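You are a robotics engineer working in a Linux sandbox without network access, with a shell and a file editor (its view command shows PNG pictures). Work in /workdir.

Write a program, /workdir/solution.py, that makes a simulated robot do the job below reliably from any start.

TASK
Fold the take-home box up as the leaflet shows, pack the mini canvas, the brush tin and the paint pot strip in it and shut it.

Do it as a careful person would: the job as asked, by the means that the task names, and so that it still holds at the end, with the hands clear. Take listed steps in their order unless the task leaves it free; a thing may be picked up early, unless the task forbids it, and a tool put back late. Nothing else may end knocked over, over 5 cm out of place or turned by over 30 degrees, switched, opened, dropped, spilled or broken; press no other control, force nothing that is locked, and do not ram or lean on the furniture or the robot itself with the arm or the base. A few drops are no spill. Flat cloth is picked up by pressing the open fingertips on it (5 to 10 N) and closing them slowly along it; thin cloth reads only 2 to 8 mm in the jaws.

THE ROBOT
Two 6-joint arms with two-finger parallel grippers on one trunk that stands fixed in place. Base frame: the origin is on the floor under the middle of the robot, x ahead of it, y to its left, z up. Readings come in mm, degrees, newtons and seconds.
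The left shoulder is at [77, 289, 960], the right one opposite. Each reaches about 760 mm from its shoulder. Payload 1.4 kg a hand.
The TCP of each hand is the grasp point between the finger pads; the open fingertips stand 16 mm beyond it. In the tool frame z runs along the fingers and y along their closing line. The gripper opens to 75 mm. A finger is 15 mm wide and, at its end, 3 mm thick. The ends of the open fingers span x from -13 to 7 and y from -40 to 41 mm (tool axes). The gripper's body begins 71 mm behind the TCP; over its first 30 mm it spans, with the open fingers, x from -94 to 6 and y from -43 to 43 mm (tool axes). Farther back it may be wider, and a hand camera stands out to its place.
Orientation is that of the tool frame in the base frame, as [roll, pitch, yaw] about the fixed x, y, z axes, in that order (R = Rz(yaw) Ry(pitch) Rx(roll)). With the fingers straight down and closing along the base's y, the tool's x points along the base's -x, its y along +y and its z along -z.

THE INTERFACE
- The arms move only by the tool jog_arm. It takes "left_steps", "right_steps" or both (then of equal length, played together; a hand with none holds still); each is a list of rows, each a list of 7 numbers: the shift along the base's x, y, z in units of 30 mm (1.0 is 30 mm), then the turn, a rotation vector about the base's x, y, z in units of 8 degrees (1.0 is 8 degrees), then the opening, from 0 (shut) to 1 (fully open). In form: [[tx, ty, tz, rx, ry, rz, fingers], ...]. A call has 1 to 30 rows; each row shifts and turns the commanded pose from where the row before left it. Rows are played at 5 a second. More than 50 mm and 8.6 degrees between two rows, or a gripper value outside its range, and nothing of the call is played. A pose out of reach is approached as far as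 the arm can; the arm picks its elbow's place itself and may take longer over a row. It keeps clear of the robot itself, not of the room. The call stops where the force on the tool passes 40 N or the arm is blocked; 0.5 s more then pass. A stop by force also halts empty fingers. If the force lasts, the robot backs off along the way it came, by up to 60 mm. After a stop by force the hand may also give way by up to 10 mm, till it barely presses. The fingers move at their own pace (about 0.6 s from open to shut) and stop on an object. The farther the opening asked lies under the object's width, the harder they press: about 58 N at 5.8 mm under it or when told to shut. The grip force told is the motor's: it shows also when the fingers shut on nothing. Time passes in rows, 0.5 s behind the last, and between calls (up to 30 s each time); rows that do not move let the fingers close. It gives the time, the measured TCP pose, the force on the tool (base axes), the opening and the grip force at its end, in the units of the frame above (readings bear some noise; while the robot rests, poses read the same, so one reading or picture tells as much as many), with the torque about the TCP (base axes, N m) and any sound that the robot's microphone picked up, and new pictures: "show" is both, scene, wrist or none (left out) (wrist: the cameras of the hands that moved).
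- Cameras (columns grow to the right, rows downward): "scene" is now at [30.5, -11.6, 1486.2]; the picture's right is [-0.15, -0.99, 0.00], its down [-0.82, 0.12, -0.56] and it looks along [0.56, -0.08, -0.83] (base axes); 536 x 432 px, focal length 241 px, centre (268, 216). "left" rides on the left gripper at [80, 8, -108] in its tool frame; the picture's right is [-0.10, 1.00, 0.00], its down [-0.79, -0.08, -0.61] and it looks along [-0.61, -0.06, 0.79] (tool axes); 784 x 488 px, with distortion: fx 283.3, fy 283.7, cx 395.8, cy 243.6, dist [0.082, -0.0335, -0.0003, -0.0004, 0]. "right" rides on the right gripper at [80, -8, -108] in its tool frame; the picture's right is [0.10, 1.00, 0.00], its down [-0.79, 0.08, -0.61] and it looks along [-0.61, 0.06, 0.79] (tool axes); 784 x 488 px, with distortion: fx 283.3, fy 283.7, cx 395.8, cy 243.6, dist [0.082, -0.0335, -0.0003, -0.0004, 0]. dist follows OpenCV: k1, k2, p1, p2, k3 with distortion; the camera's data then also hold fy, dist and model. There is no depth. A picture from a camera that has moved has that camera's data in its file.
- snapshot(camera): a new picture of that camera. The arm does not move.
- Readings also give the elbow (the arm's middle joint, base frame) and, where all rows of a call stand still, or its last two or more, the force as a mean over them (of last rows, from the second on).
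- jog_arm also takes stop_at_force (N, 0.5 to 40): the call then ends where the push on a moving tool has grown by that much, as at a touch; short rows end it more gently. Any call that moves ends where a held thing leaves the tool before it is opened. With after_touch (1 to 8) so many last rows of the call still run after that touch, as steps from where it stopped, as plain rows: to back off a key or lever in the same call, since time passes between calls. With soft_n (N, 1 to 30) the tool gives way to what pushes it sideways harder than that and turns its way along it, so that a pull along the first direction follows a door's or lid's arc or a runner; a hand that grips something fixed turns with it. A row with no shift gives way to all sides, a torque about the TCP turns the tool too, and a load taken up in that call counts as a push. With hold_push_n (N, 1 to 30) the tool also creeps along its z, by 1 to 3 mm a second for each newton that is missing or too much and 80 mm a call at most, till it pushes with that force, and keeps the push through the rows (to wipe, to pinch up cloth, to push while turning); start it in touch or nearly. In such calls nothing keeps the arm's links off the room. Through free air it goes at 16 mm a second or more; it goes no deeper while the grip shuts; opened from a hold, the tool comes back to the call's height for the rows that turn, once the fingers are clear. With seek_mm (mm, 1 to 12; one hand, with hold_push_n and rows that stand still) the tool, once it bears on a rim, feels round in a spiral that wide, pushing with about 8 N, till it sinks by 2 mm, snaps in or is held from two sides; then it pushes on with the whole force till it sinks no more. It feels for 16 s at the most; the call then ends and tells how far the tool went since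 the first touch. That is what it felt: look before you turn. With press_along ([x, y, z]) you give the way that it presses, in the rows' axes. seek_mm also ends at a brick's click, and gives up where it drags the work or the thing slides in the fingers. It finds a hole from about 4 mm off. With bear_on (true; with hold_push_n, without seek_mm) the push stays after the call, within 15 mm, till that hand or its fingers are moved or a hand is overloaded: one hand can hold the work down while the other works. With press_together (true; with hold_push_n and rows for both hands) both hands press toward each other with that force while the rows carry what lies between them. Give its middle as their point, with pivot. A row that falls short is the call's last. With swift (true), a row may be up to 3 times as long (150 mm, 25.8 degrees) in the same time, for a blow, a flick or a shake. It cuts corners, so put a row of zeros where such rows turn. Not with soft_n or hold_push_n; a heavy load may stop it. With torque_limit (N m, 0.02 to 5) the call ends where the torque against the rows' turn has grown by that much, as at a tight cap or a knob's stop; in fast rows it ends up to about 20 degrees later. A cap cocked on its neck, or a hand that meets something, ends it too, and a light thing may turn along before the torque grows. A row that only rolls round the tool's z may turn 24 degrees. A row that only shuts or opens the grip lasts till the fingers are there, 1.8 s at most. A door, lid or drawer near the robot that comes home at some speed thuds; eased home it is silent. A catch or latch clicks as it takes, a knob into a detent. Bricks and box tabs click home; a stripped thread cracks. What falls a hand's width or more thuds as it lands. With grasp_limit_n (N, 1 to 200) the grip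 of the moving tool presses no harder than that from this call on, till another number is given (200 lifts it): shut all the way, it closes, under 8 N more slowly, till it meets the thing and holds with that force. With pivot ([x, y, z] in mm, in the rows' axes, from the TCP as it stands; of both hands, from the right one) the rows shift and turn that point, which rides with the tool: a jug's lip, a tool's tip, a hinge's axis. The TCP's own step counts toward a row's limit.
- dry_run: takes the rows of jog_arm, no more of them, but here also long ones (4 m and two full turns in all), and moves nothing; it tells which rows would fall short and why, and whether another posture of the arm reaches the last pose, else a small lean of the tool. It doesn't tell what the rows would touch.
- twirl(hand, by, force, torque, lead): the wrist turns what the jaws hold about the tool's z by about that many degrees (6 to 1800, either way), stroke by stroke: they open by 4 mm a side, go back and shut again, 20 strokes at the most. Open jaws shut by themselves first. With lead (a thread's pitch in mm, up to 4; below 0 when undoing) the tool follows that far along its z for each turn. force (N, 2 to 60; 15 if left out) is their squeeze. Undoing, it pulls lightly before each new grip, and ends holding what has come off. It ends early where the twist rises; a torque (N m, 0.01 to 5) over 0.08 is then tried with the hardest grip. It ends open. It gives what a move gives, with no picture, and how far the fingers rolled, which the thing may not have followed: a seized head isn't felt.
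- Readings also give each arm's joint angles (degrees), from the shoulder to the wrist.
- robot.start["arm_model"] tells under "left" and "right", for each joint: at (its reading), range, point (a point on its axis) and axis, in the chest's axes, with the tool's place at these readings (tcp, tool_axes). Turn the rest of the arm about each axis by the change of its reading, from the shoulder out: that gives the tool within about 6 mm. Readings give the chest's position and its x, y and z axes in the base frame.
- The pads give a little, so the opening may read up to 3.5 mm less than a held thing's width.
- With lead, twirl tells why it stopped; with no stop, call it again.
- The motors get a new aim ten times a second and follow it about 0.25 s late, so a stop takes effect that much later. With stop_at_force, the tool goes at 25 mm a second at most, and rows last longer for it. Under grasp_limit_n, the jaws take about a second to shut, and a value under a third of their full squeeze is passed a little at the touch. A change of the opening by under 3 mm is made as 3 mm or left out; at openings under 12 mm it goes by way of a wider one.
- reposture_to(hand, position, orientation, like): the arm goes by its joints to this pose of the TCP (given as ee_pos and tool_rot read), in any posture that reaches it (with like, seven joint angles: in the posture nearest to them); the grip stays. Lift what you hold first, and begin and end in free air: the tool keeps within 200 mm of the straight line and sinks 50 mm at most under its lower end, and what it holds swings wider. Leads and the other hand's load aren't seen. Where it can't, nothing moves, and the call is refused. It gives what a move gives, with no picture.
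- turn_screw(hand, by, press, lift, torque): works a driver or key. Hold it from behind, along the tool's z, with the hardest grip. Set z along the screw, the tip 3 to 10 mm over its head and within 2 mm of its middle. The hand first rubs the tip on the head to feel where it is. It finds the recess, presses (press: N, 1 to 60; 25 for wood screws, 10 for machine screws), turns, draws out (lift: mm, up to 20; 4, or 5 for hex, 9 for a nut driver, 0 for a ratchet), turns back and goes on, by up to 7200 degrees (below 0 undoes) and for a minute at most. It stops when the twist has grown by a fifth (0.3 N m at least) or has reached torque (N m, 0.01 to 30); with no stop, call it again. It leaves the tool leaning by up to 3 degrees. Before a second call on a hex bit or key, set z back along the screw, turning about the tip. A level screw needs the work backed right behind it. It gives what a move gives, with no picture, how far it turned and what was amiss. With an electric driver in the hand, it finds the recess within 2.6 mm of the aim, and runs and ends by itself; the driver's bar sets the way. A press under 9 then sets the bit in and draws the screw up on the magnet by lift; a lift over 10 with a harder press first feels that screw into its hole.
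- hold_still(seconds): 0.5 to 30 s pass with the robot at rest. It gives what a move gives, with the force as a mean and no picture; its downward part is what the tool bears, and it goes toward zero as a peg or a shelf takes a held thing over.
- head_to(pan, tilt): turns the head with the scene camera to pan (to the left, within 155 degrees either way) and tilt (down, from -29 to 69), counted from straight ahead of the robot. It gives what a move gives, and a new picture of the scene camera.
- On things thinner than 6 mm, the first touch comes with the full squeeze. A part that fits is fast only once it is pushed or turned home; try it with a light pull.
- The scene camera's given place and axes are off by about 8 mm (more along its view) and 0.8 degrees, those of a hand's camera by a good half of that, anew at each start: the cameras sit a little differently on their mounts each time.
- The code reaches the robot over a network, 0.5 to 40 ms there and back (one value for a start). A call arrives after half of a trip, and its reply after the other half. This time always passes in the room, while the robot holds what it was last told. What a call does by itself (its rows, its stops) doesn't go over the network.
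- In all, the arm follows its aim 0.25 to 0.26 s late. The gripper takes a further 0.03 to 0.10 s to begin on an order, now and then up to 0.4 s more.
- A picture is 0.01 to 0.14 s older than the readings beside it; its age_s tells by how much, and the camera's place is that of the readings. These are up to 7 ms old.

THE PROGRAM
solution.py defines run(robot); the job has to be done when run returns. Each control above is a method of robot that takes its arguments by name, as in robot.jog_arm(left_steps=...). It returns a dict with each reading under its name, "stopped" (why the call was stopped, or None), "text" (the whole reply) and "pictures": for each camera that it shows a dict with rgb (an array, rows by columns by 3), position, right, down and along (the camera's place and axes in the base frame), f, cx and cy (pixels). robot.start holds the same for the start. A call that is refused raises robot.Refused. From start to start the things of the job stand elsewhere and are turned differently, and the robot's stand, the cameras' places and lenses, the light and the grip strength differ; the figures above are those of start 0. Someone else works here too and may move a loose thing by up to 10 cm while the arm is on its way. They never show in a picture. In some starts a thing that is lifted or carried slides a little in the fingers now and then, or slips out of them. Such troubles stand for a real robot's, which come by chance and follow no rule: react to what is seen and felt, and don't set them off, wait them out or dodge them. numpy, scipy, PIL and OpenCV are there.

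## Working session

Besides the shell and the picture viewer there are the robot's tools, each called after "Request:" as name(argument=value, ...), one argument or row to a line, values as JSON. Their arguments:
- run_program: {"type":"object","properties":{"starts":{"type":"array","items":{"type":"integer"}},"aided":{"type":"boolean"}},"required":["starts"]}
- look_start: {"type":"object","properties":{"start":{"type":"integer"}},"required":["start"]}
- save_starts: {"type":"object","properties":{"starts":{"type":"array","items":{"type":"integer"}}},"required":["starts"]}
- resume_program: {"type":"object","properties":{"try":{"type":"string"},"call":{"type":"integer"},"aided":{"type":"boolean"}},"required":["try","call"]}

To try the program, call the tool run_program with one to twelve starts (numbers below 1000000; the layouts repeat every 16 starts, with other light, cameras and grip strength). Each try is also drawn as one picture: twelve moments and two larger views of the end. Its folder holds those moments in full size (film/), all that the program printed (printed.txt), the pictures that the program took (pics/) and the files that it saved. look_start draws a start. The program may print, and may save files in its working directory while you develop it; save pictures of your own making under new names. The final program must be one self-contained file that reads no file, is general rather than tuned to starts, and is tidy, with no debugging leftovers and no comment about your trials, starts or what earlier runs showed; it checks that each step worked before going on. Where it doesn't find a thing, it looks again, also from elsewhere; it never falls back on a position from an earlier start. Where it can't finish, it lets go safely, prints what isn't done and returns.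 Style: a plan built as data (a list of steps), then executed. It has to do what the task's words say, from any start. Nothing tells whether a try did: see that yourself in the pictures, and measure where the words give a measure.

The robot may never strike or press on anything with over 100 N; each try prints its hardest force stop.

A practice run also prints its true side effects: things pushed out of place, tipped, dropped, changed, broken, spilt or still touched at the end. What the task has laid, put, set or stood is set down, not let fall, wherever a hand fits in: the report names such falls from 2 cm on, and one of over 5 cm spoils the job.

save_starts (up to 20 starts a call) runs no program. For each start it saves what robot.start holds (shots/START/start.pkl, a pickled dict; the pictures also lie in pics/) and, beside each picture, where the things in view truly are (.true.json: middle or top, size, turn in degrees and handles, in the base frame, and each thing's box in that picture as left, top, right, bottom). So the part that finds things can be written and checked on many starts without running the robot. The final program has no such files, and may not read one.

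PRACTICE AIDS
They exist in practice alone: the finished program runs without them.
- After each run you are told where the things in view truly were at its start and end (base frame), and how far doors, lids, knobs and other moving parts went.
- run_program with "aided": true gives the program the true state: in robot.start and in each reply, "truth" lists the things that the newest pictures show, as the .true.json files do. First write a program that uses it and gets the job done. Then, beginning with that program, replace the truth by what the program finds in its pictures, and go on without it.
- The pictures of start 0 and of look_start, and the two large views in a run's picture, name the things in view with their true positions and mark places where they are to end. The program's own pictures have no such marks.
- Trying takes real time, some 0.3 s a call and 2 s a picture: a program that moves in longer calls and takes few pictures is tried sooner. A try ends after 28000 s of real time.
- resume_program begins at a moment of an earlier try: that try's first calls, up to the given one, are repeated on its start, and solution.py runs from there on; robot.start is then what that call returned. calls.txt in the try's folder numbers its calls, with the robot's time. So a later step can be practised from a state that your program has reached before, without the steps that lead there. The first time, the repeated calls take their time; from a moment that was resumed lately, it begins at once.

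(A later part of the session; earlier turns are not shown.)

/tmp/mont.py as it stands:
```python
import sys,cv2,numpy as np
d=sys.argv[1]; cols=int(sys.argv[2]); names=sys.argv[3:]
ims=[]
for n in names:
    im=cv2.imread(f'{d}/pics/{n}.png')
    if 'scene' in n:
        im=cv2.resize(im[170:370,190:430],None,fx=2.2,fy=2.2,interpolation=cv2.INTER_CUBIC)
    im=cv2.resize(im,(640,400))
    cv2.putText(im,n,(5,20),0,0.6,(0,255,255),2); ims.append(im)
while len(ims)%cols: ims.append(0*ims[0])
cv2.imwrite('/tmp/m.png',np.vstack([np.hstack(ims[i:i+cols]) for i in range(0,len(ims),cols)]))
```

```bash
cd /workdir/src; cat arm.py
```

```text
HANDS = ('left', 'right')
TIP = np.array([2.0, 0.0, 16.0])
LINK_MASSES = (1.24, 0.85, 0.46, 0.35, 0.7)
ERROR_SIZE = np.r_[[2.5] * 6, [0.2, 0.15, 0.6], [1.0] * 3, [10.0] * 3, [0.08] * 6, [0.5] * 3]
ERROR_MEAN = np.r_[[0.0] * 6, [0.05, 0.0, 0.5], 0, 0, 0, 0, 0, 0, [0.2, 0.1, 0.05, 0.0, 0.1, 0.06], 0, 0, 0]

JOINT_STIFFNESS = np.radians([80e3, 80e3, 80e3, 10e3, 10e3, 10e3])

UNMODELLED = np.diag([0.25] * 3 + [1.0] * 3) ** 2
LINK_FLEX = np.array([0.04, 0.04, 0.04, 0.4, 0.4, 0.4])
MOST_LEAD = 92.0

class Arm:
    load, extra, astray = np.zeros(6), np.zeros(3), False

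    def __init__(self, start, name):
        self.name = name
        self.kin = Kin(start, name)
        self.read(start)
        cam = Cam(start['pictures'][name])
        p, R = np.array(start[name + '_ee_pos']), rpy(start[name + '_tool_rot'])
        self.mount_R, self.mount_t = R.T @ cam.R, R.T @ (cam.t - p)
        self.backdrop = cam.rgb
        self.cmd = (p, R)
        self.goal = self.q.copy()
        self.side = np.zeros(6)
        self.up = np.array([0.42, 0.9, 0.75, 0.9, 0.8, 0.7])
        self.down = -np.array([0.42, 1.1, 1.2, 0.9, 0.8, 0.7])
        self.q_cmd = self.q.copy()
        self.opening = 75.0
        self.error = ERROR_MEAN.copy()
        self.fix = np.zeros(6)
        self.seen = []

    def read(self, reply):
        self.q = self.kin.ik(np.array(reply[self.name + '_ee_pos']), rpy(reply[self.name + '_tool_rot']), np.array(reply[self.name + '_joint angles'])[USED], clip=False)[0]
        self.gap, self.squeeze = reply[self.name + '_finger_gap'], reply[self.name + '_finger_force']
        self.force = np.array(reply[self.name + '_force'])

    def gravity(self, q):
        p, R, pts, axs = self.kin.chain(q)
        at = [(pts[1] + pts[2]) / 2, (pts[2] + pts[3]) / 2, (pts[3] + pts[4]) / 2, pts[5], p + R @ [-35, 0, -85]]
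        moment = [sum(m * (c - pts[j]) for m, c in zip(LINK_MASSES[j - 1:], at[j - 1:])) for j in (1, 2, 3)]
        return np.array([0, *(np.cross(m, -0.00981 * Z) @ a for m, a in zip(moment, axs[1:4])), 0, 0])

    def yielding(self, q, wrench):
        """How far the joints' aims must lead for the hand to push with this force (N) and torque (N mm)."""
        return self.torque(q, wrench) / JOINT_STIFFNESS + self.flex(q, wrench)

    def bearable(self, q, wrench):
        """The wrench, scaled down so that the aim doesn't lead so far that the arm counts as blocked."""
        lead = self.kin.jac(q) @ self.yielding(q, wrench)
        return wrench / max(1, np.linalg.norm(lead[:3]) / MOST_LEAD, np.linalg.norm(lead[3:]) / 19)

    def torque(self, q, wrench):
        return self.kin.jac(q).T @ (wrench * np.r_[[180 / np.pi] * 3, 1, 1, 1])

    def flex(self, q, wrench):
        return self.torque(q, wrench) * LINK_FLEX / 1000

    def drag(self, q):
        return np.array([1, 0.4 + 0.125 * abs(self.gravity(q)[1]), 1, 1, 1, 1])

    def joint_error(self, load, side, e):
        return e[:6] + np.r_[0, e[6:9], 0, 0] * load - e[15:21] * side

    def true(self, q=None, side=None, e=None, load=None, fixed=True):
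        q = self.q - self.flex(self.q, self.load) if q is None else q
        e = self.error if e is None else e
        p, R = self.kin.fk(q + self.joint_error(self.gravity(q) if load is None else load, self.side if side is None else side, e))
        Q, base = from_rotvec(e[9:12]), self.kin.point[0]
        p, R = Q @ (p - base) + base + e[12:15], Q @ R
        return (p + self.fix[3:], from_rotvec(self.fix[:3]) @ R) if fixed else (p, R)

    def tip(self):
        p, R = self.true()
        return p + R @ TIP

    def solve(self, p, R, q0=None, side=None):
        q0 = self.goal if q0 is None else q0
        e = self.error
        Q, base = from_rotvec(e[9:12]), self.kin.point[0]
        off = self.joint_error(self.gravity(q0), 0 * q0 if side is None else side, e)
        q, miss = self.kin.ik(Q.T @ (p - self.fix[3:] - e[12:15] - base) + base, Q.T @ from_rotvec(-self.fix[:3]) @ R, q0 + off, clip=False)
        return q - self.joint_error(self.gravity(q - off), 0 * q0 if side is None else side, e), miss

    def reach(self, p, R):
        """Joint angles for a pose, found afresh, or None."""
        toward = p - self.kin.point[0]
        q = np.array([np.degrees(np.arctan2(toward[1], toward[0])), 25, 80, 70, 90, 0.0])
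        q[5] = rotvec(self.kin.fk(q)[1].T @ R)[2]
        q, miss = self.solve(p, R, q)
        q = (q + 180) % 360 - 180
        return q if miss < 1 else None

    def slack(self, way, q=None):
        """The least room that the joints keep to their limits along these poses."""
        q, least = self.reach(*way[0][:2]) if q is None else q, 90
        for p, R, *_ in way:
            if q is None:
                return -90
            q, miss = self.solve(p, R, q)
            hull = HAND_HULL @ R.T + p
            least = min(least, self.margin(q) if miss < 1 else -90, np.maximum(hull[:, 0] - 198, hull[:, 2] - 865).min() / 3)
        return least

    def margin(self, q):
        return np.min(np.minimum(q - self.kin.range[:, 0], self.kin.range[:, 1] - q) - [0, 0, 8, 0, 0, 0])

    def camera(self, pic):
        cam = Cam(pic)
        p, R = self.true()
        cam.R, cam.t = R @ from_rotvec(self.error[21:]) @ self.mount_R, p + R @ self.mount_t
        cam.pivot, cam.mask = p, hand_mask(cam, p, R, hand_parts(self.gap), 4)
        return cam

    def hide(self, cam):
        """Marks what this arm covers in a picture taken from the head."""
        p, R = self.true()
        joints = self.kin.chain(self.q)[2]
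        for a, b, radius in zip(joints[1:], joints[2:], (62, 55, 45, 42)):
            for c in np.linspace(a, b, 12):
                depth = (c - cam.t) @ cam.R[:, 2]
                cv2.circle(cam.mask, tuple(int(u) for u in cam.project(c)), int(radius * cam.f[0] * np.linalg.norm(c - cam.t) / max(depth, 150) ** 2), 1, -1)
        cam.mask |= hand_mask(cam, p, R, hand_parts(self.gap) + [HAND_HULL[:12], HAND_HULL[[0, 1, 2, 3, 12, 13, 14, 15]]], 3)

    def learn(self, cam, spread):
        """Takes in where the hand's camera was found to be; what the arm's model can't explain is kept as a passing fix."""
        q = self.q - self.flex(self.q, self.load)
        self.seen.append((q, self.side.copy(), self.gravity(q), cam.R.copy(), cam.t.copy(), spread))
        self.refit()
        self.fix = UNMODELLED @ np.linalg.solve(UNMODELLED + spread, self.miss(self.seen[-1], self.error))

    def miss(self, obs, e):
        q, side, load, Rc, tc, cov = obs
        p, R = self.true(q, side, e, load, fixed=False)
        Q = Rc @ (R @ from_rotvec(e[21:]) @ self.mount_R).T
        return np.r_[rotvec(Q), tc - p - Q @ R @ self.mount_t]

    def varied(self, most):
        """The newest sightings, with no more than two in like postures."""
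        kept = []
        for obs in self.seen[::-1]:
            if len(kept) < most and sum(np.abs(obs[0] - o[0]).max() < 15 for o in kept) < 2:
                kept.append(obs)
        return kept

    def refit(self):
        obs = self.varied(20)
        white = [np.linalg.inv(np.linalg.cholesky(2 * o[5] + UNMODELLED)) for o in obs]
        def res(e):
            return np.concatenate([w @ self.miss(o, e) for o, w in zip(obs, white)] + [(e - ERROR_MEAN) / ERROR_SIZE])
        e = self.error
        for _ in range(2):
            r = res(e)
            J = np.stack([(res(e + 0.01 * d) - r) / 0.01 for d in np.eye(len(e))], 1)
            w = np.r_[1 / np.sqrt(1 + (r[:-len(e)] / 2) ** 2), np.ones(len(e))]
            e = e - np.linalg.solve(J.T @ (J * w[:, None]), J.T @ (w * r))
        self.error = e

FINGER_PARTS = [
    [(7, 0, 16), (7, 1.6, 16), (-3, 0, 16), (-3, 1.6, 16), (7, 0, -4), (7, 5, -4), (-23, 0, -4), (-23, 5, -4)],
    [(7, 0, -4), (7, 5, -4), (-23, 0, -4), (-23, 5, -4), (7, 0, -45), (7, 23, -45), (-64, 0, -45), (-64, 23, -45)],
    [(7, 0, -45), (7, 24, -45), (-64, 0, -45), (-64, 24, -45), (7, 0, -66), (7, 27, -66), (-80, 0, -66), (-80, 27, -66)],
    [(8, -40, -60), (8, 27, -60), (-80, -40, -60), (-80, 27, -60), (8, -40, -72), (8, 27, -72), (-80, -40, -72), (-80, 27, -72)],
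]
BODY_PART = [(x, y, z) for x in (8, -94) for y in (-45, 45) for z in (-70, -150)]

HAND_HULL = np.array(BODY_PART + [(x, y, z) for x, z in ((102, -88), (102, -130), (-4, -270), (-84, -270)) for y in (-30, 30)], float)

def hand_parts(gap):
    parts = [(np.array(part, float) + [0, gap / 2, 0]) * [1, s, 1] for part in FINGER_PARTS for s in (1, -1)]
    return parts + [np.array(BODY_PART, float)]

def finger_points(gap):
    """Points on the fingers' outer edges, from the place between their tips."""
    return np.array([(x, s * (gap / 2 + np.interp(d, [0, 20, 61], [2.6, 6, 24])), -d) for d in range(0, 62, 2) for x in (5, -5 - d) for s in (1, -1)])

def hand_mask(cam, p, R, parts, grow):
    mask = np.zeros(cam.rgb.shape[:2], np.uint8)
    for part in parts:
        uv = cam.project(part @ R.T + p)
        cv2.fillConvexPoly(mask, cv2.convexHull(np.clip(uv, -3000, 3000).astype(np.int32)), 1)
    return cv2.dilate(mask, np.ones((2 * grow + 1,) * 2, np.uint8))

def between(a, b, s):
    return a[0] + s * (b[0] - a[0]), from_rotvec(s * rotvec(b[1] @ a[1].T)) @ a[1]

class Rig:
    def __init__(self, robot):
        self.robot = robot
        self.reply = robot.start
        self.arm = {h: Arm(robot.start, h) for h in HANDS}
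        self.clicks = 0

    def take(self, reply):
        self.reply = reply
        self.clicks += sum(line.count('click') for line in reply['text'].split('\n') if line.startswith('heard'))
        for arm in self.arm.values():
            arm.read(reply)

    def slipped(self):
        """Whether the last call was stopped only because the squeeze went off the fingers."""
        return 'left the tool' in (self.reply['stopped'] or '')

    def joint_path(self, arm, way, speed):
        """way: list of (p, R[, opening[, wrench]]); gives joint goals, openings and wrenches, one for each row."""
        pose, q, opening, load, out = arm.true(arm.goal, 0 * arm.goal), arm.goal, arm.opening, arm.load, []
        for p, R, *rest in way:
            new = rest[0] if rest and rest[0] is not None else opening
            wrench = rest[1] if len(rest) > 1 else np.zeros(6)
            n = int(np.ceil(max(0.1, np.linalg.norm(p - pose[0]) / speed, np.linalg.norm(rotvec(R @ pose[1].T)) / min(6.0, 2 + speed / 5), np.linalg.norm(wrench[:3] - load[:3]) / 6)))
            for i in range(1, n + 1):
                q, miss = arm.solve(*between(pose, (p, R), i / n), q)
                if miss > 1 or arm.margin(q) < -4:
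                    raise Trouble(f'the {arm.name} hand cannot reach {np.round(p)} {np.round(q)}')
                push = load + (wrench - load) * i / n
                out.append((q, new, arm.bearable(q, push)))
            pose, opening, load = (p, R), new, wrench
        return out

    def play(self, paths, show=None, from_reading=False, pace=1.6, **options):
        n = max(len(path) for path in paths.values())
        rows, aims = {h: [] for h in paths}, {h: [self.arm[h].cmd] for h in paths}
        for i in range(n):
            steps = {}
            for h, path in paths.items():
                arm = self.arm[h]
                q, arm.opening, arm.load = path[min(i, len(path) - 1)]
                arm.side = np.clip(arm.side + (q - arm.goal) / 0.05, -1, 1)
                if from_reading:
                    off = q + arm.flex(q, arm.load) - arm.q + arm.error[15:21] * arm.side
                    arm.side = np.where(np.abs(off) > 0.15, np.sign(off), arm.side)
                arm.goal = q
                lead = np.where(arm.side > 0, arm.up, -arm.down) * arm.side * arm.drag(q) + arm.error[15:21] * arm.side
                arm.q_cmd = np.clip(q + lead + arm.yielding(q, arm.load), arm.kin.range[:, 0] + 0.4, arm.kin.range[:, 1] - 0.4)
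                p, R = arm.kin.fk(arm.q_cmd)
                steps[h] = np.r_[(p - arm.cmd[0]) / 30, rotvec(R @ arm.cmd[1].T) / 8]
                arm.cmd = (p, R)
            k = int(np.ceil(max(0.1, *(max(np.linalg.norm(s[:3]) / pace, np.linalg.norm(s[3:]) / 1.05) for s in steps.values()))))
            for h, s in steps.items():
                rows[h] += [[*map(float, s / k), float(np.clip(self.arm[h].opening / 75, 0, 1))]] * k
                aims[h] += [between(aims[h][-1], self.arm[h].cmd, (j + 1) / k) for j in range(k)]
        n = len(rows[h])
        for i in range(0, n, 30):
            args = {h + '_steps': r[i:i + 30] for h, r in rows.items()}
            if show and i + 30 >= n:
                args['show'] = show
            self.take(self.robot.jog_arm(**args, **options))
            short = re.search(r'(\w+) hand out of reach.*?row (\d+).*?short by ([\d.]+) mm', self.reply['text'])
            if short and not self.reply['stopped']:
                for h, aim in aims.items():
                    before, after = aim[i + int(short[2]) - 1:][:2]
                    missing = float(short[3]) * (h == short[1]) / (np.linalg.norm(after[0] - before[0]) + 1e-6)
                    self.arm[h].cmd, self.arm[h].astray = between(before, after, max(0, 1 - missing)), True
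            if short or self.reply['stopped']:
                self.recover(paths)
                return False
        return True

    def recover(self, moved):
        """A stop sets both hands' aims to where they are; a hand that only held something takes up its push again."""
        for h, arm in self.arm.items():
            if self.reply['stopped']:
                arm.cmd, arm.astray = arm.kin.fk(arm.q), False
            if h in moved:
                arm.goal, arm.q_cmd, arm.side, arm.load = arm.q.copy(), arm.q.copy(), np.zeros(6), np.zeros(6)
        for h, arm in self.arm.items():
            if h not in moved and self.reply['stopped']:
                self.play({h: [(arm.goal, arm.opening, arm.load * s) for s in (0.25, 0.5, 0.75, 1)]})

    def move(self, ways, speed=30, settle=0, **options):
        paths = {h: self.joint_path(self.arm[h], way, speed) for h, way in ways.items()}
        for h in ways:
            self.arm[h].extra = np.zeros(3)
        n = max(len(path) for path in paths.values()) + (4 if settle else 0)
        ok = self.play({h: path + path[-1:] * (n - len(path)) for h, path in paths.items()}, **options)
        for within in (1.2, 3, 3, 8, 8)[:settle if ok else 0]:
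            if not self.settle(list(ways), within):
                break
        return ok

    def follow(self, h, way, most, speed=8, within=3.0, tries=4):
        """Follows waypoints against an uncertain load, adding the more push the more the hand lags; gives the last lag."""
        arm = self.arm[h]
        for p, R, opening, wrench in way:
            lever = np.vstack([np.eye(3), np.cross(R @ TIP, np.eye(3)).T])
            for _ in range(tries):
                extra = arm.extra / max(1, np.linalg.norm(arm.extra) / most)
                path = self.joint_path(arm, [(p, R, opening, wrench + lever @ extra)], speed)
                self.play({h: path + path[-1:]}, from_reading=True)
                lag = p + R @ TIP - arm.tip()
                give = np.stack([(arm.kin.jac(arm.goal) @ arm.yielding(arm.goal, w))[:3] for w in lever.T], 1)
                arm.extra = extra + 0.55 * np.linalg.solve(give + 0.3 * np.eye(3), lag)
                if np.linalg.norm(lag) < within:
                    break
        return lag

    def swing(self, goals):
        """Moves hands through free air by their joints; goals: hand -> (p, R, opening)."""
        paths = {}
        for h, (p, R, opening, *_) in goals.items():
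            arm = self.arm[h]
            arm.fix = np.zeros(6)
            q = arm.reach(p, R)
            if q is None or arm.margin(q) < 0.5:
                raise Trouble(f'the {h} hand cannot reach {np.round(p)} {q}')
            (p0, R0), (p1, R1) = arm.kin.fk(arm.goal), arm.kin.fk(q)
            n = int(np.ceil(max(1, np.linalg.norm(p1 - p0) / 36, np.abs(q - arm.goal).max() / 7, np.linalg.norm(rotvec(R1 @ R0.T)) / 7)))
            paths[h] = [(arm.goal + (q - arm.goal) * min(1, i / n), opening, np.zeros(6)) for i in range(1, n + 3)]
        if self.play(paths):
            for arm in (self.arm[h] for h in goals if self.arm[h].astray):
                aim = arm.kin.fk(arm.q + arm.q_cmd - arm.goal - arm.error[15:21] * arm.side)
                arm.cmd, arm.astray = aim if np.linalg.norm(aim[0] - arm.cmd[0]) > 6 else arm.cmd, False

    def go(self, h, p, R, *opening, **options):
        return self.move({h: [(np.array(p, float), R, *opening)]}, **options)

    def settle(self, hands, within):
        paths = {}
        for h in hands:
            arm = self.arm[h]
            lead = (arm.q_cmd - arm.q) / arm.drag(arm.q)
            arm.up += 0.7 * np.where(arm.side > 0.99, np.clip(lead, 0.2, 2.2) - arm.up, 0)
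            arm.down += 0.7 * np.where(arm.side < -0.99, np.clip(lead, -2.2, -0.2) - arm.down, 0)
            want, have = arm.true(arm.goal, 0 * arm.goal), arm.true()
            if np.linalg.norm(want[0] - have[0]) > within:
                off = arm.goal - (arm.q - arm.error[15:21] * arm.side)
                arm.side = np.where(np.abs(off) > 0.12, np.sign(off), arm.side)
                paths[h] = [(arm.goal, arm.opening, arm.load)] * 4
        return bool(paths) and self.play(paths, pace=0.5)

    def wait(self, seconds):
        self.take(self.robot.hold_still(seconds=seconds))

    def picture(self, name):
        pic = self.robot.snapshot(camera=name)['pictures'][name]
        return self.arm[name].camera(pic) if name in HANDS else Cam(pic)

def tool(along, camera_side):
    z = unit(along)
    x = unit(np.array(camera_side, float) - z * (z @ camera_side))
    return np.c_[x, np.cross(z, x), z]

class Trouble(Exception):
    pass

def find_tips(cam, p, R, gap):
    out = []
    for s in (1, -1):
        u = cam.project(p + R @ [7, s * (gap / 2 + 1), 16])
        x0, y0 = int(u[0]) - 30, int(u[1]) - 35
        w = cv2.resize(cam.rgb[y0:y0 + 80, x0:x0 + 60, 0].astype(np.float32), None, fx=4, fy=4, interpolation=cv2.INTER_CUBIC)
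        _, label = cv2.connectedComponents((w < (np.percentile(w, 3) + np.percentile(w, 70)) / 2).astype(np.uint8))
        if not label[-1].any():
            return None
        ys, xs = np.nonzero(label == np.bincount(label[-1][label[-1] > 0]).argmax())
        top = ys.min()
        out.append([x0 + (xs[(ys >= top + 2) & (ys < top + 6)].mean() + 0.5) / 4 - 0.5, y0 + top / 4 - 0.5])
    r = cam.ray(np.array(out)) @ R
    A, span = np.c_[r[0], -r[1]], np.array([0, gap + 2.0, 0])
    k = np.linalg.lstsq(A, span, rcond=None)[0]
    return np.array([7, 0, 13.2]) - (r[0] * k[0] + r[1] * k[1]) / 2 if np.linalg.norm(A @ k - span) < 3 else None
```

```bash
cd /workdir/src; cat things.py head.py spy.py devjob.py mock.py; sed -n 286,304p job1.py
```

```text
ITEMS = {'mini canvas': (70.0, 50.0, 16.0), 'brush tin': (100.0, 36.0, 16.0), 'paint pot strip': (112.0, 26.0, 18.0)}

def footprint(name):
    return np.array([(-1, -1), (1, -1), (1, 1), (-1, 1)]) * ITEMS[name][:2] / 2

def outline(name, place):
    """The corners of a thing that lies at (x, y, yaw)."""
    return footprint(name) @ rot(Z, place[2])[:2, :2].T + place[:2]

def apart(many, one):
    """How far each of many like rectangles lies from another one."""
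    axes = np.array([unit(r[i] - r[i + 1]) * s for r in (many[0], one) for i in (0, 1) for s in (1, -1)]).T
    return ((many @ axes).min(1) - (one @ axes).max(0)).max(1)

def item_likeness(view, name):
    """For each pixel: 1 where it looks like the item's top, -1 where it looks like table or card."""
    red, yellow = view.red, view.yellow
    light = blurred(view.cam.rgb.min(2), 0.5 * view.fine)
    plain = (view.warmth < 0.17) & (np.abs(red) < 0.2) & (yellow > -0.2)
    white = np.clip((light / np.percentile(light[view.cam.mask == 0], 97) - 0.55) / 0.3, 0, 1) * plain
    teal = np.clip(-red / 0.3 - 0.3, 0, 1) * (yellow > -0.3) * blurred(view.cam.rgb[..., 1], 0.5 * view.fine)
    teal = np.minimum(teal / max(60, np.percentile(teal[teal > 20], 70) if (teal > 20).any() else 0), 1)
    if name == 'brush tin':
        score = 2 * np.maximum(teal, 0.5 * white) - 1
    elif name == 'mini canvas':
        score = 1.5 * white + 0.5 * plain - 1
    else:
        paint = (red > 0.45) | (yellow > 0.75) | (yellow < -0.2)
        score = np.maximum(1.2 * white + 0.8 * plain, 2 * paint) - 1
    return (score * (view.cam.mask == 0)).astype(np.float32)

def find_item(view, name, near=None, span=130, floor=0.0, back=765):
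    """An item's place (x, y, yaw), or None. The strip may lie on its side, and then looks narrower."""
    likeness, height = item_likeness(view, name), ITEMS[name][2] + floor
    low, high = ((170, -450), (back - 15, 520)) if near is None else (near[:2] - span - 70, near[:2] + span + 70)
    grid = table_grid(3.0, height, low, high)
    coarse = view.cam.warp(grid, blurred(likeness, 1.2 / view.pixel))
    for width in (1, 0.6) if name == 'paint pot strip' else (1,):
        shape = [footprint(name) * [1, width]]
        score, *place = best_match(coarse, grid, shape, range(0, 180, 6), 9)
        expected = near is not None and np.linalg.norm(place[:2] - near[:2]) < 22 and abs((place[2] - near[2] + 90) % 180 - 90) < 13
        if score >= (0.38 if expected else 0.55):
            grid = table_grid(1.0, height, np.array(place[:2]) - 80, np.array(place[:2]) + 80)
            return np.array(best_match(view.cam.warp(grid, likeness), grid, shape, place[2] + np.arange(-6, 6.1, 1), 5)[1:])
    return None

def line_steps(values, seen, band):
    """For each row of a map, the greatest change in its values across a nearly level line through that row."""
    rows, cols = np.indices(seen.shape).astype(np.float32)
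    both = np.dstack([values * seen[..., None], seen]).astype(np.float32)
    steps = []
    for slope in np.arange(-0.1, 0.101, 0.01):
        sheared = cv2.remap(both, cols, rows + np.float32(slope) * (cols - seen.shape[1] / 2), cv2.INTER_LINEAR)
        bands = cv2.blur(sheared, (1, band), anchor=(0, 0))
        weight = bands[band:, :, -1:] * bands[:-band, :, -1:]
        level = bands[..., :-1] / (bands[..., -1:] + 1e-6)
        steps.append(np.linalg.norm(((level[band:] - level[:-band]) * weight).sum(1) / (weight.sum(1) + 10), axis=1))
    return np.pad(np.max(steps, 0), (band, 0))

def first_line(steps, least, within=1):
    """The first row at which the steps peak above the least (or a better one soon after), or else the last row."""
    peaks = np.nonzero((steps > least) & (steps >= np.roll(steps, -1)))[0]
    return peaks[0] + steps[peaks[0]:peaks[0] + within].argmax() if len(peaks) else len(steps) - 1

def find_table(view, box, items):
    """The free part of the table: x of its near edge, x of the things that stand at its back, y of its left end."""
    grid, spots = table_grid(4.0), np.array(list(items.values()))
    x, y = grid[:, 0, 0], grid[0, :, 1]
    layers = (view.warmth, np.log(view.cam.rgb[..., 1] + 8.0), view.card, view.cam.mask)
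    warmth, light, card, hidden = (view.cam.warp(grid, a.astype(np.float32)) for a in layers)
    covered = (card > 0.5) | (hidden > 0) | (np.linalg.norm(grid[..., None, :2] - spots[:, :2], axis=-1).min(-1) < 60)
    seen = 1 - grown(covered, 2)
    rows, cols = x < spots[:, 0].min(), (y > box.place[1] - 250) & (y < spots[:, 1].max() + 40)
    near = x[rows][::-1][first_line(line_steps(warmth[rows][::-1, cols, None], seen[rows][::-1, cols], 4), 0.1, 9)]
    rows, cols = (x > near + 20) & (x < near + 300), y > spots[:, 1].max()
    looks = np.dstack([1.5 * warmth, light])[rows][:, cols].transpose(1, 0, 2)
    end = y[cols][first_line(line_steps(looks, seen[rows][:, cols].T, 3), 0.065)]
    standing = cv2.erode(((warmth < 0.15) & ~covered & (grid[..., 0] > near + 240)).astype(np.uint8), np.ones((9, 17), np.uint8))
    standing = standing[:, (y > box.place[1] - 300) & (y < box.place[1] + 350)].sum(1) > 5
    return near, x[standing.argmax()] - 16 if standing.any() else x[-1], end
import re
from collections import namedtuple
from contextlib import suppress
from copy import deepcopy
from functools import cache, partial
from itertools import product
import pickle, os, base64, zlib, traceback
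np.set_printoptions(suppress=True, precision=1, linewidth=200)
NAMES = {'right side': 'sideN', 'left side': 'sideF', 'right front ear': 'fearN', 'left front ear': 'fearF', 'right back ear': 'bearN', 'left back ear': 'bearF', 'front wall': 'front', 'wall top': 'top', 'inner wall': 'inner', 'back wall': 'back', 'lid': 'lid', 'lid flap': 'flap', 'right lid wing': 'wingN', 'left lid wing': 'wingF'}
class Spy:
    """dev only: logs every call."""
    def __init__(self, robot):
        self.robot, self.start, self.Refused = robot, robot.start, robot.Refused
        self.log, self.n, self.truth, self.rig, self.job, self.told = [], 0, {}, None, None, {}
        self.see(robot.start)
    def see(self, r):
        for t in r.get('truth', []) or []:
            self.truth[t['name'].replace('take-home box ', '')] = dict(t, n=self.n)
    def __getattr__(self, name):
        f = getattr(self.robot, name)
        def call(**kw):
            if vars(self).get('time', 0) > globals().get('CAP', 1e9): raise SystemError('time cap')
            r = f(**kw)
            self.n += 1
            self.see(r)
            self.time = r.get('time_s', self.__dict__.get('time', 0))
            extra = [l[:60] for l in r['text'].split('\n') if not l.startswith(('time_s', 'left_', 'right_', 'chest', 'head', 'left joints', 'right joints', 'truth', 'taken', 'stop'))]
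            if r['stopped'] or extra: print('   !', self.n, (r['stopped'] or '')[:70], *extra)
            d = {k: v for k, v in r.items() if k != 'text'}
            d.update(n=self.n, call=name, kw=kw, pictures={c: {k: v for k, v in p.items() if k != 'rgb'} for c, p in (r.get('pictures') or {}).items()})
            if self.rig is not None:
                d['arms'] = {h: dict(goal=a.goal.copy(), side=a.side.copy(), q_cmd=a.q_cmd.copy(), error=a.error.copy(), fix=a.fix.copy(), mount_t=a.mount_t.copy(), q=a.q.copy(), gap=a.gap, load=a.load.copy()) for h, a in self.rig.arm.items()}
            if getattr(self.job, 'box', None) is not None:
                d['box'] = (self.job.box.place.copy(), dict(self.job.box.angle))
            self.log.append(d)
            return r
        return call
    def ckpt(self, name):
        st = dict(n=self.n, clicks=self.rig.clicks, truth=self.truth, offset=self.__dict__.get('offset'), job={k: (vars(v) if k == 'box' else v) for k, v in vars(self.job).items() if k not in ('rig', 'views')}, arms={h: {k: (vars(v) if k == 'kin' else v) for k, v in vars(a).items() if k != 'backdrop'} for h, a in self.rig.arm.items()})
        pickle.dump(st, open(f'ck_{name}.pkl', 'wb'))
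        print('CKPT', name, self.n, end=' ')
    def save(self):
        pickle.dump(self.log, open('log.pkl', 'wb'))
    def angles(self):
        return {v: self.truth[k]['now'] for k, v in NAMES.items() if k in self.truth}
    def state(self, full=False):
        if 'take-home box' not in self.truth: return ''
        b = self.truth['take-home box']
        a = self.angles()
        a['box'] = np.array([*b['centre'], b['yaw'] % 360, b['tilt']], float)
        old = {} if full else self.told
        new = {k: v for k, v in a.items() if np.abs(v - old.get(k, 0)).max() > 1.2}
        old.update(new)
        return ' '.join(f"{k}={','.join(f'{x:.0f}' for x in np.atleast_1d(v))}" for k, v in new.items())

def begin(robot):
    spy = Spy(robot)
    if 'RESUME' in globals() and 'MOCK' not in globals():
        st = min((pickle.loads(zlib.decompress(base64.b64decode(r))) for r in RESUME), key=lambda st: sum(np.abs(st['arms'][h]['q'] - np.array(robot.start[h + '_joint angles'])[USED]).sum() for h in HANDS))
        rig = Rig.__new__(Rig); rig.robot, rig.reply, rig.arm, rig.clicks = spy, robot.start, {}, st.get('clicks', 0)
        for h, v in st['arms'].items():
            a = Arm.__new__(Arm); vars(a).update(v)
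            k = Kin.__new__(Kin); vars(k).update(v['kin']); a.kin = k
            rig.arm[h] = a
        spy.n = st['n']; spy.truth = {**st['truth'], **spy.truth}; spy.offset = st['offset']
    else:
        rig = Rig(spy)
    spy.rig = rig
    return spy, rig, st if 'RESUME' in globals() and 'MOCK' not in globals() else None
def _tell(self, tag, h=None, fit=None, item=None, peek=False):
    spy = self.rig.robot
    if peek and spy.truth: spy.snapshot(camera=h)
    f = lambda v, k=0: ','.join(f'{x:.{k}f}' for x in np.atleast_1d(v))
    out = f'{spy.n} {tag}'
    if fit is not None:
        out += f' [{f(fit.hits)}|{f(100 * fit.share)}%]'
        if tag.endswith('aim'): out += f' {h[0]} {f(fit.moved[-6:], 1)}'
        elif 'take-home box' in spy.truth:
            b = spy.truth['take-home box']
            off = fit.box.place - [*b['centre'][:2], b['yaw'] % 360]
            if spy.__dict__.get('offset') is None or tag.startswith('table'): spy.offset = off
            bad = {k: (fit.box.angle[k], v) for k, v in spy.angles().items() if abs(fit.box.angle[k] - v) > 3.5}
            out += f' off={f(off - spy.offset, 1)} ' + ' '.join(f'{k}:{a:.0f}/{v:.0f}' for k, (a, v) in bad.items())
        else:
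            out += f' {f(fit.box.place)} ' + ' '.join(f'{k}={a:.0f}' for k, a in fit.box.angle.items() if abs(a - spy.told.get(k, 0)) > 3)
            spy.told.update({k: a for k, a in fit.box.angle.items() if abs(a - spy.told.get(k, 0)) > 3})
    elif h is not None:
        a, Rb, tb = self.rig.arm[h], self.box.R, self.box.t
        p, R = a.true(); pg, Rg = self.here(h)
        out += f" {h[0]} {f(Rb.T @ (p + R @ TIP - tb))} e={f(Rb.T @ (p - pg))}/{f(Rb.T @ rotvec(R @ Rg.T))} F={f(Rb.T @ a.force)} g={a.gap}/{self.rig.reply[h + '_finger_force']:.0f}"
    if item is not None:
        out += f' at {f(self.items[item])}'
        if item in spy.truth: out += f" true {f(spy.truth[item]['centre'])},{spy.truth[item]['yaw'] % 180:.0f}"
    print(out, spy.state())
Worker.tell = _tell
Worker.ck = lambda self, name: self.rig.robot.ckpt(name)

LOOKS = []
def _record():
    view, look, register = Worker.view, Worker.look, Worker.register
    def v(self, name, doubt=None):
        w = view(self, name, doubt)
        LOOKS.append(dict(kind='view', n=self.rig.robot.n, name=name, doubt=w.doubt[::3], cam=deepcopy(vars(w.cam)), prior=self.box and deepcopy(vars(self.box)), truth=self.rig.robot.angles(), tbox=self.rig.robot.truth.get('take-home box'), offset=self.rig.robot.__dict__.get('offset')))
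        return w
    def l(self, *hands, **k):
        LOOKS.append(dict(kind='look', n=self.rig.robot.n, hands=hands, k=k))
        return look(self, *hands, **k)
    v.__name__, l.__name__ = 'view', 'look'
    Worker.view, Worker.look = v, l
_record()

def dev(robot, steps):
    import contextlib, io, sys, time, re
    began = time.strftime('%X')
    text = io.StringIO()
    with contextlib.redirect_stdout(sys.stdout if 'MOCK' in globals() else text):
        spy, rig, st = begin(robot)
        job = spy.job = Job(rig)
        if st:
            vars(job).update(st['job'])
            job.box = Box(*st['job']['box']['place'], st['job']['box']['angle'])
        end, fails = 'END', []
        try:
            for step in steps:
                if isinstance(step, str):
                    spy.ckpt(step)
                    continue
                if not isinstance(step, Step):
                    step = Step(str(step[0]), step[0] if callable(step[0]) else getattr(Job, step[0]), step[1:], None, 1)
                if step in PLAN and PLAN.index(step) > 2: spy.ckpt(str(PLAN.index(step)))
                print(f'== {step.what[:40]} t={getattr(spy, "time", 0) if "time" in vars(spy) else 0:.0f}')
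                now = vars(spy).get('time', 0)
                if 'SKIP' in globals() and SKIP(step, now, job):
                    print('skipped'); continue
                try:
                    perform(job, step)
                except Trouble as e:
                    if not re.search(globals().get('GO_ON', 'xxx'), step.what): raise
                    print(f'FAILED but going on: {e}'); fails.append(step.what[:22])
                if 'AFTER' in globals(): AFTER(step)
        except Exception as e:
            traceback.print_exc(file=sys.stdout)
            end = f'FAILED {step.what}: {e!r}'[:150]
        end += f' {fails} t={vars(spy).get("time", 0):.0f}'
        print(end)
        spy.save()
        if 'MOCK' not in globals(): pickle.dump(LOOKS, open('looks.pkl', 'wb'))
    open('log.txt', 'w').write(text.getvalue() + f"real {began} - {time.strftime('%X')}\n")
    print(end)
import os,pickle,sys,time,json,numpy as np
os.makedirs('/tmp/mock',exist_ok=True); os.chdir('/tmp/mock')
def mock(S,verbose):
    G={'__name__':'x'}; exec(compile(open('/workdir/solution.py').read(),'solution.py','exec'),G)
    st=pickle.load(open(f'/workdir/shots/{S}/start.pkl','rb'))
    TR={}
    for cam in ('scene','left','right'): TR.update({t['name']:t for t in json.load(open(f'/workdir/shots/{S}/pics/000_{cam}.true.json'))['things']})
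    T=[0.0]
    class Fake:
        start=st; Refused=Exception
        def __getattr__(self,n):
            def f(**k):
                rows=len(k.get('left_steps') or k.get('right_steps') or [])
                T[0]+=0.2*rows+0.5*(rows>0)+k.get('seconds',0)
                return dict({a:b for a,b in st.items() if a!='truth'},stopped=None,text='time_s',left_finger_force=10,right_finger_force=10)
            return f
    def take(self,reply):
        self.reply=reply
        for a in self.arm.values(): a.q=a.goal+a.flex(a.goal,a.load); a.gap=max(a.opening,2.5); a.squeeze=10
    W=G['Worker']; G['Rig'].take=take; G['Rig'].settle=lambda *a,**k: False
    NEAR={0:364,1:292,2:352,3:225,4:225,5:256,6:192,7:250,8:215,9:292,10:196,11:260,12:264,13:240,14:360,15:240}
    def survey(self):
        self.park('left','right'); b=TR['take-home box']; self.box=G['Box'](*b['centre'][:2],b['yaw']%360)
        self.items={n:np.array([*TR[n]['centre'][:2],TR[n]['yaw']]) for n in G['ITEMS']}
        self.near=NEAR[S]; self.back=self.near+365; self.end=b['centre'][1]+600
    def look(self,*hands,**k): self.box.angle.update(self.fast()); self.watch(*[h for h in hands if h not in self.busy])
    def reg(self,h,*a,**k): self.rig.arm[h].seen=self.rig.arm[h].seen or [0]; return True
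    class V: cam=type('C',(),dict(rgb=np.zeros((488,784,3),np.uint8)))
    W.survey,W.look,W.register=survey,look,reg
    W.view=lambda *a,**k: V; W.find_items=W.confirm=lambda *a,**k: None; W.holds=lambda *a: True
    W.tell=lambda self,tag,*a,**k: verbose and tag.startswith(('stroke','rolled')) and print('  ',tag)
    G['Rig'].picture=lambda *a: V.cam
    G['find_item']=lambda view,name,near,*a: np.array(near,float)
    W.lay_straight=lambda self: self.place(self.station()[0],G['WORK_Y'],self.station()[1])
    J=G['Job']
    def after(name,fn):
        f=getattr(J,name)
        def g(self,*a): f(self,*a); fn(self,*a)
        g.__name__=name; setattr(J,name,g)
    def gl(self,h,**l):
        for n in l: a=self.box.angle[n]=39 if l[n][0]<30 else 67 if l[n][0]<50 else 77; return a
    W.glance=gl
    pass

    sh=J.shove
    def shove(self,paths,*a,**k):
        sh(self,paths,*a,**k)
        if k.get('check') is False:
            n=min(self.items,key=lambda n: np.linalg.norm(self.items[n][:2]-list(paths.values())[0][0][:2])); self.items[n][:2]=list(paths.values())[0][-1][:2]; print('   shoved',n)
    J.shove=shove
    after('tuck',lambda self,n,rest: self.box.angle.update({n:rest-(10 if self.box.angle['front']<70 else 0)}))
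    after('bend_top',lambda self: self.box.angle.update(top=46))
    after('raise_front',lambda self: self.box.angle.update(front=90))
    after('bear_down',lambda self: setattr(self.rig,'clicks',2))
    G['find_tips']=G['Arm'].refit=lambda *a: None
    G['PLAN'][:]=[s._replace(action=getattr(G['Job'],{'survey':'survey'}.get(s.action.__name__,s.action.__name__))) for s in G['PLAN']]
    G['Spy'].ckpt=lambda *a,**k: None; G['Spy'].save=lambda s: None; G['Spy'].state=lambda *s: ''
    G['MOCK']=True
    BOX={'body':([-94,-43,-150],[6,43,-71]),'cam':([62,-22,-126],[98,22,-92]),'wrist':([-84,-40,-270],[-4,40,-150]),'fing':([-64,-23,-71],[7,23,-45])}
    JOB=[]; WORST={}
    init=W.__init__
    def ini(self,*a): init(self,*a); JOB.append(self)
    W.__init__=ini
    def pts(lo,hi,n=4): return np.stack(np.meshgrid(*[np.linspace(a,b,n) for a,b in zip(lo,hi)]),-1).reshape(-1,3)
    def dist(P,lo,hi): return np.linalg.norm(np.maximum(0,np.maximum(lo-P,P-hi)),axis=1).min()
    def note(k,d):
        if d<10:
            import inspect
            f=sys._getframe(); names=[]
            while f and f.f_code.co_name!='perform':
                if f.f_code.co_filename=='solution.py': names.append(f.f_code.co_name)
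                f=f.f_back
            k=k+('/'.join(names[::-1][1:4]),)
        if d<WORST.get(k,1e9): WORST[k]=d
    play=G['Rig'].play
    def pl(self,paths,**k):
        j=JOB[0]; O={}
        if j.box is None or os.environ.get('FAST'): return play(self,paths,**k)
        for name,(R,t) in j.box.world_frames().items():
            poly=np.array(G['PANELS'][name][3],float)
            P=np.concatenate([np.linspace(a,b,10) for a,b in zip(poly,np.roll(poly,-1,0))])
            O[name]=np.c_[P,np.full(len(P),1.4)]@R.T+t
        n=max(len(p) for p in paths.values())
        for i in list(range(0,n,3))+[n-1]:
            S_={}
            for h,a in self.arm.items():
                q,g=(paths[h][min(i,len(paths[h])-1)][:2]) if h in paths else (a.goal,a.opening)
                S_[h]=(*a.true(q,0*q),g)
            for h in paths:
                p,R,g=S_[h]; po,Ro,_=S_['left' if h=='right' else 'right']
                for part,(lo,hi) in BOX.items():
                    lo,hi=np.array(lo,float),np.array(hi,float)
                    if part=='fing': lo[1]-=g/2; hi[1]+=g/2
                    Wp=pts(lo,hi)@R.T+p
                    note((h[0],part,'table'),Wp[:,2].min()-730)
                    note((h[0],part,'BACK'),np.maximum(j.back+0.3*(Wp[:,2]-730)-Wp[:,0],Wp[:,2]-1000).min()-10)
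                    if Wp[:,2].min()<990:
                        for name,P in O.items(): note((h[0],part,name),dist((P-p)@R,lo,hi)+6)
                    if np.linalg.norm(p-po)<400:
                        for o,(l2,h2) in BOX.items(): note((h[0],part,'other-'+o),dist((Wp-po)@Ro,np.array(l2),np.array(h2))-15)
        return play(self,paths,**k)
    G['Rig'].play=pl
    def report(step):
        w=sorted((d,k) for k,d in WORST.items() if d<10)[:3]; WORST.clear()
        if w: print('  near:',step.what[:28],[(' '.join(k),round(d)) for d,k in w])
    G['AFTER']=report
    import io,contextlib
    t=time.time(); text=io.StringIO()
    with contextlib.redirect_stdout(text): G['run'](Fake())
    L=[l for l in text.getvalue().split('\n') if l and not l.startswith('END') and not l.startswith('==')]
    L=[l for i,l in enumerate(L) if l not in L[:i]]
    return '\n'.join(L+[f'mock {S}: sim {T[0]:.0f}s cpu {time.time()-t:.1f}s'])
if __name__=='__main__':
    from multiprocessing import Pool
    os.environ['OMP_NUM_THREADS']='1'
    S=[int(a) for a in sys.argv[1:]] or [3]
    print('\n'.join(Pool(2).starmap(mock,[(s,bool(os.environ.get('V'))) for s in S])))
            R = self.easiest(h, lambda R: [(p, R)], [rot(np.cross(self.leaning(h, p)[:, 0], -Z), -t) @ self.leaning(h, p) @ rot(Z, roll) for t in (tilt, 0, 10)])
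            self.rise(h)
            self.rig.swing({h: (p, R, 75)})
            view = self.view(h, (2.5, 8.0))
            self.register(h, view, rough=k < 2)
            arm.backdrop = np.maximum(arm.backdrop, view.cam.rgb)
        self.find_fingers(h)
        arm.refit()
        arm.refit()

    def touch_down(self, ways):
        """Presses fingertips on something whose height is known, and takes in how far each arm's model is off in height."""
        for _ in range(3):
            self.rig.move({h: way + way[-1:] * 2 for h, way in ways.items()}, speed=5)
            errors = {h: (way[-1][0] + way[-1][1] @ TIP - self.rig.arm[h].tip())[2] for h, way in ways.items()}
            if max(errors.values()) < 4:
                break
            self.tell(f'sunk {np.round(list(errors.values()))}')
            for h, error in errors.items():
```

```bash
cd /workdir/runs; python3 - <<'E'
import cv2,numpy as np
ims=[cv2.resize(cv2.imread(f'093_start94/pics/{n}.png'),None,fx=2,fy=2,interpolation=cv2.INTER_CUBIC) for n in ('002_scene',)]
cv2.imwrite('/tmp/a.png',ims[0])
E
python3 /tmp/mont.py 093_start91 3 882_left 887_right 903_left 906_left 909_left 918_right 954_left 957_left 958_scene; ls 093_start91/film
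```

```text
00_0s.png
01_100s.png
02_258s.png
03_445s.png
04_605s.png
05_784s.png
06_1045s.png
07_1198s.png
08_1264s.png
09_1356s.png
10_1465s.png
11_1625s.png
```

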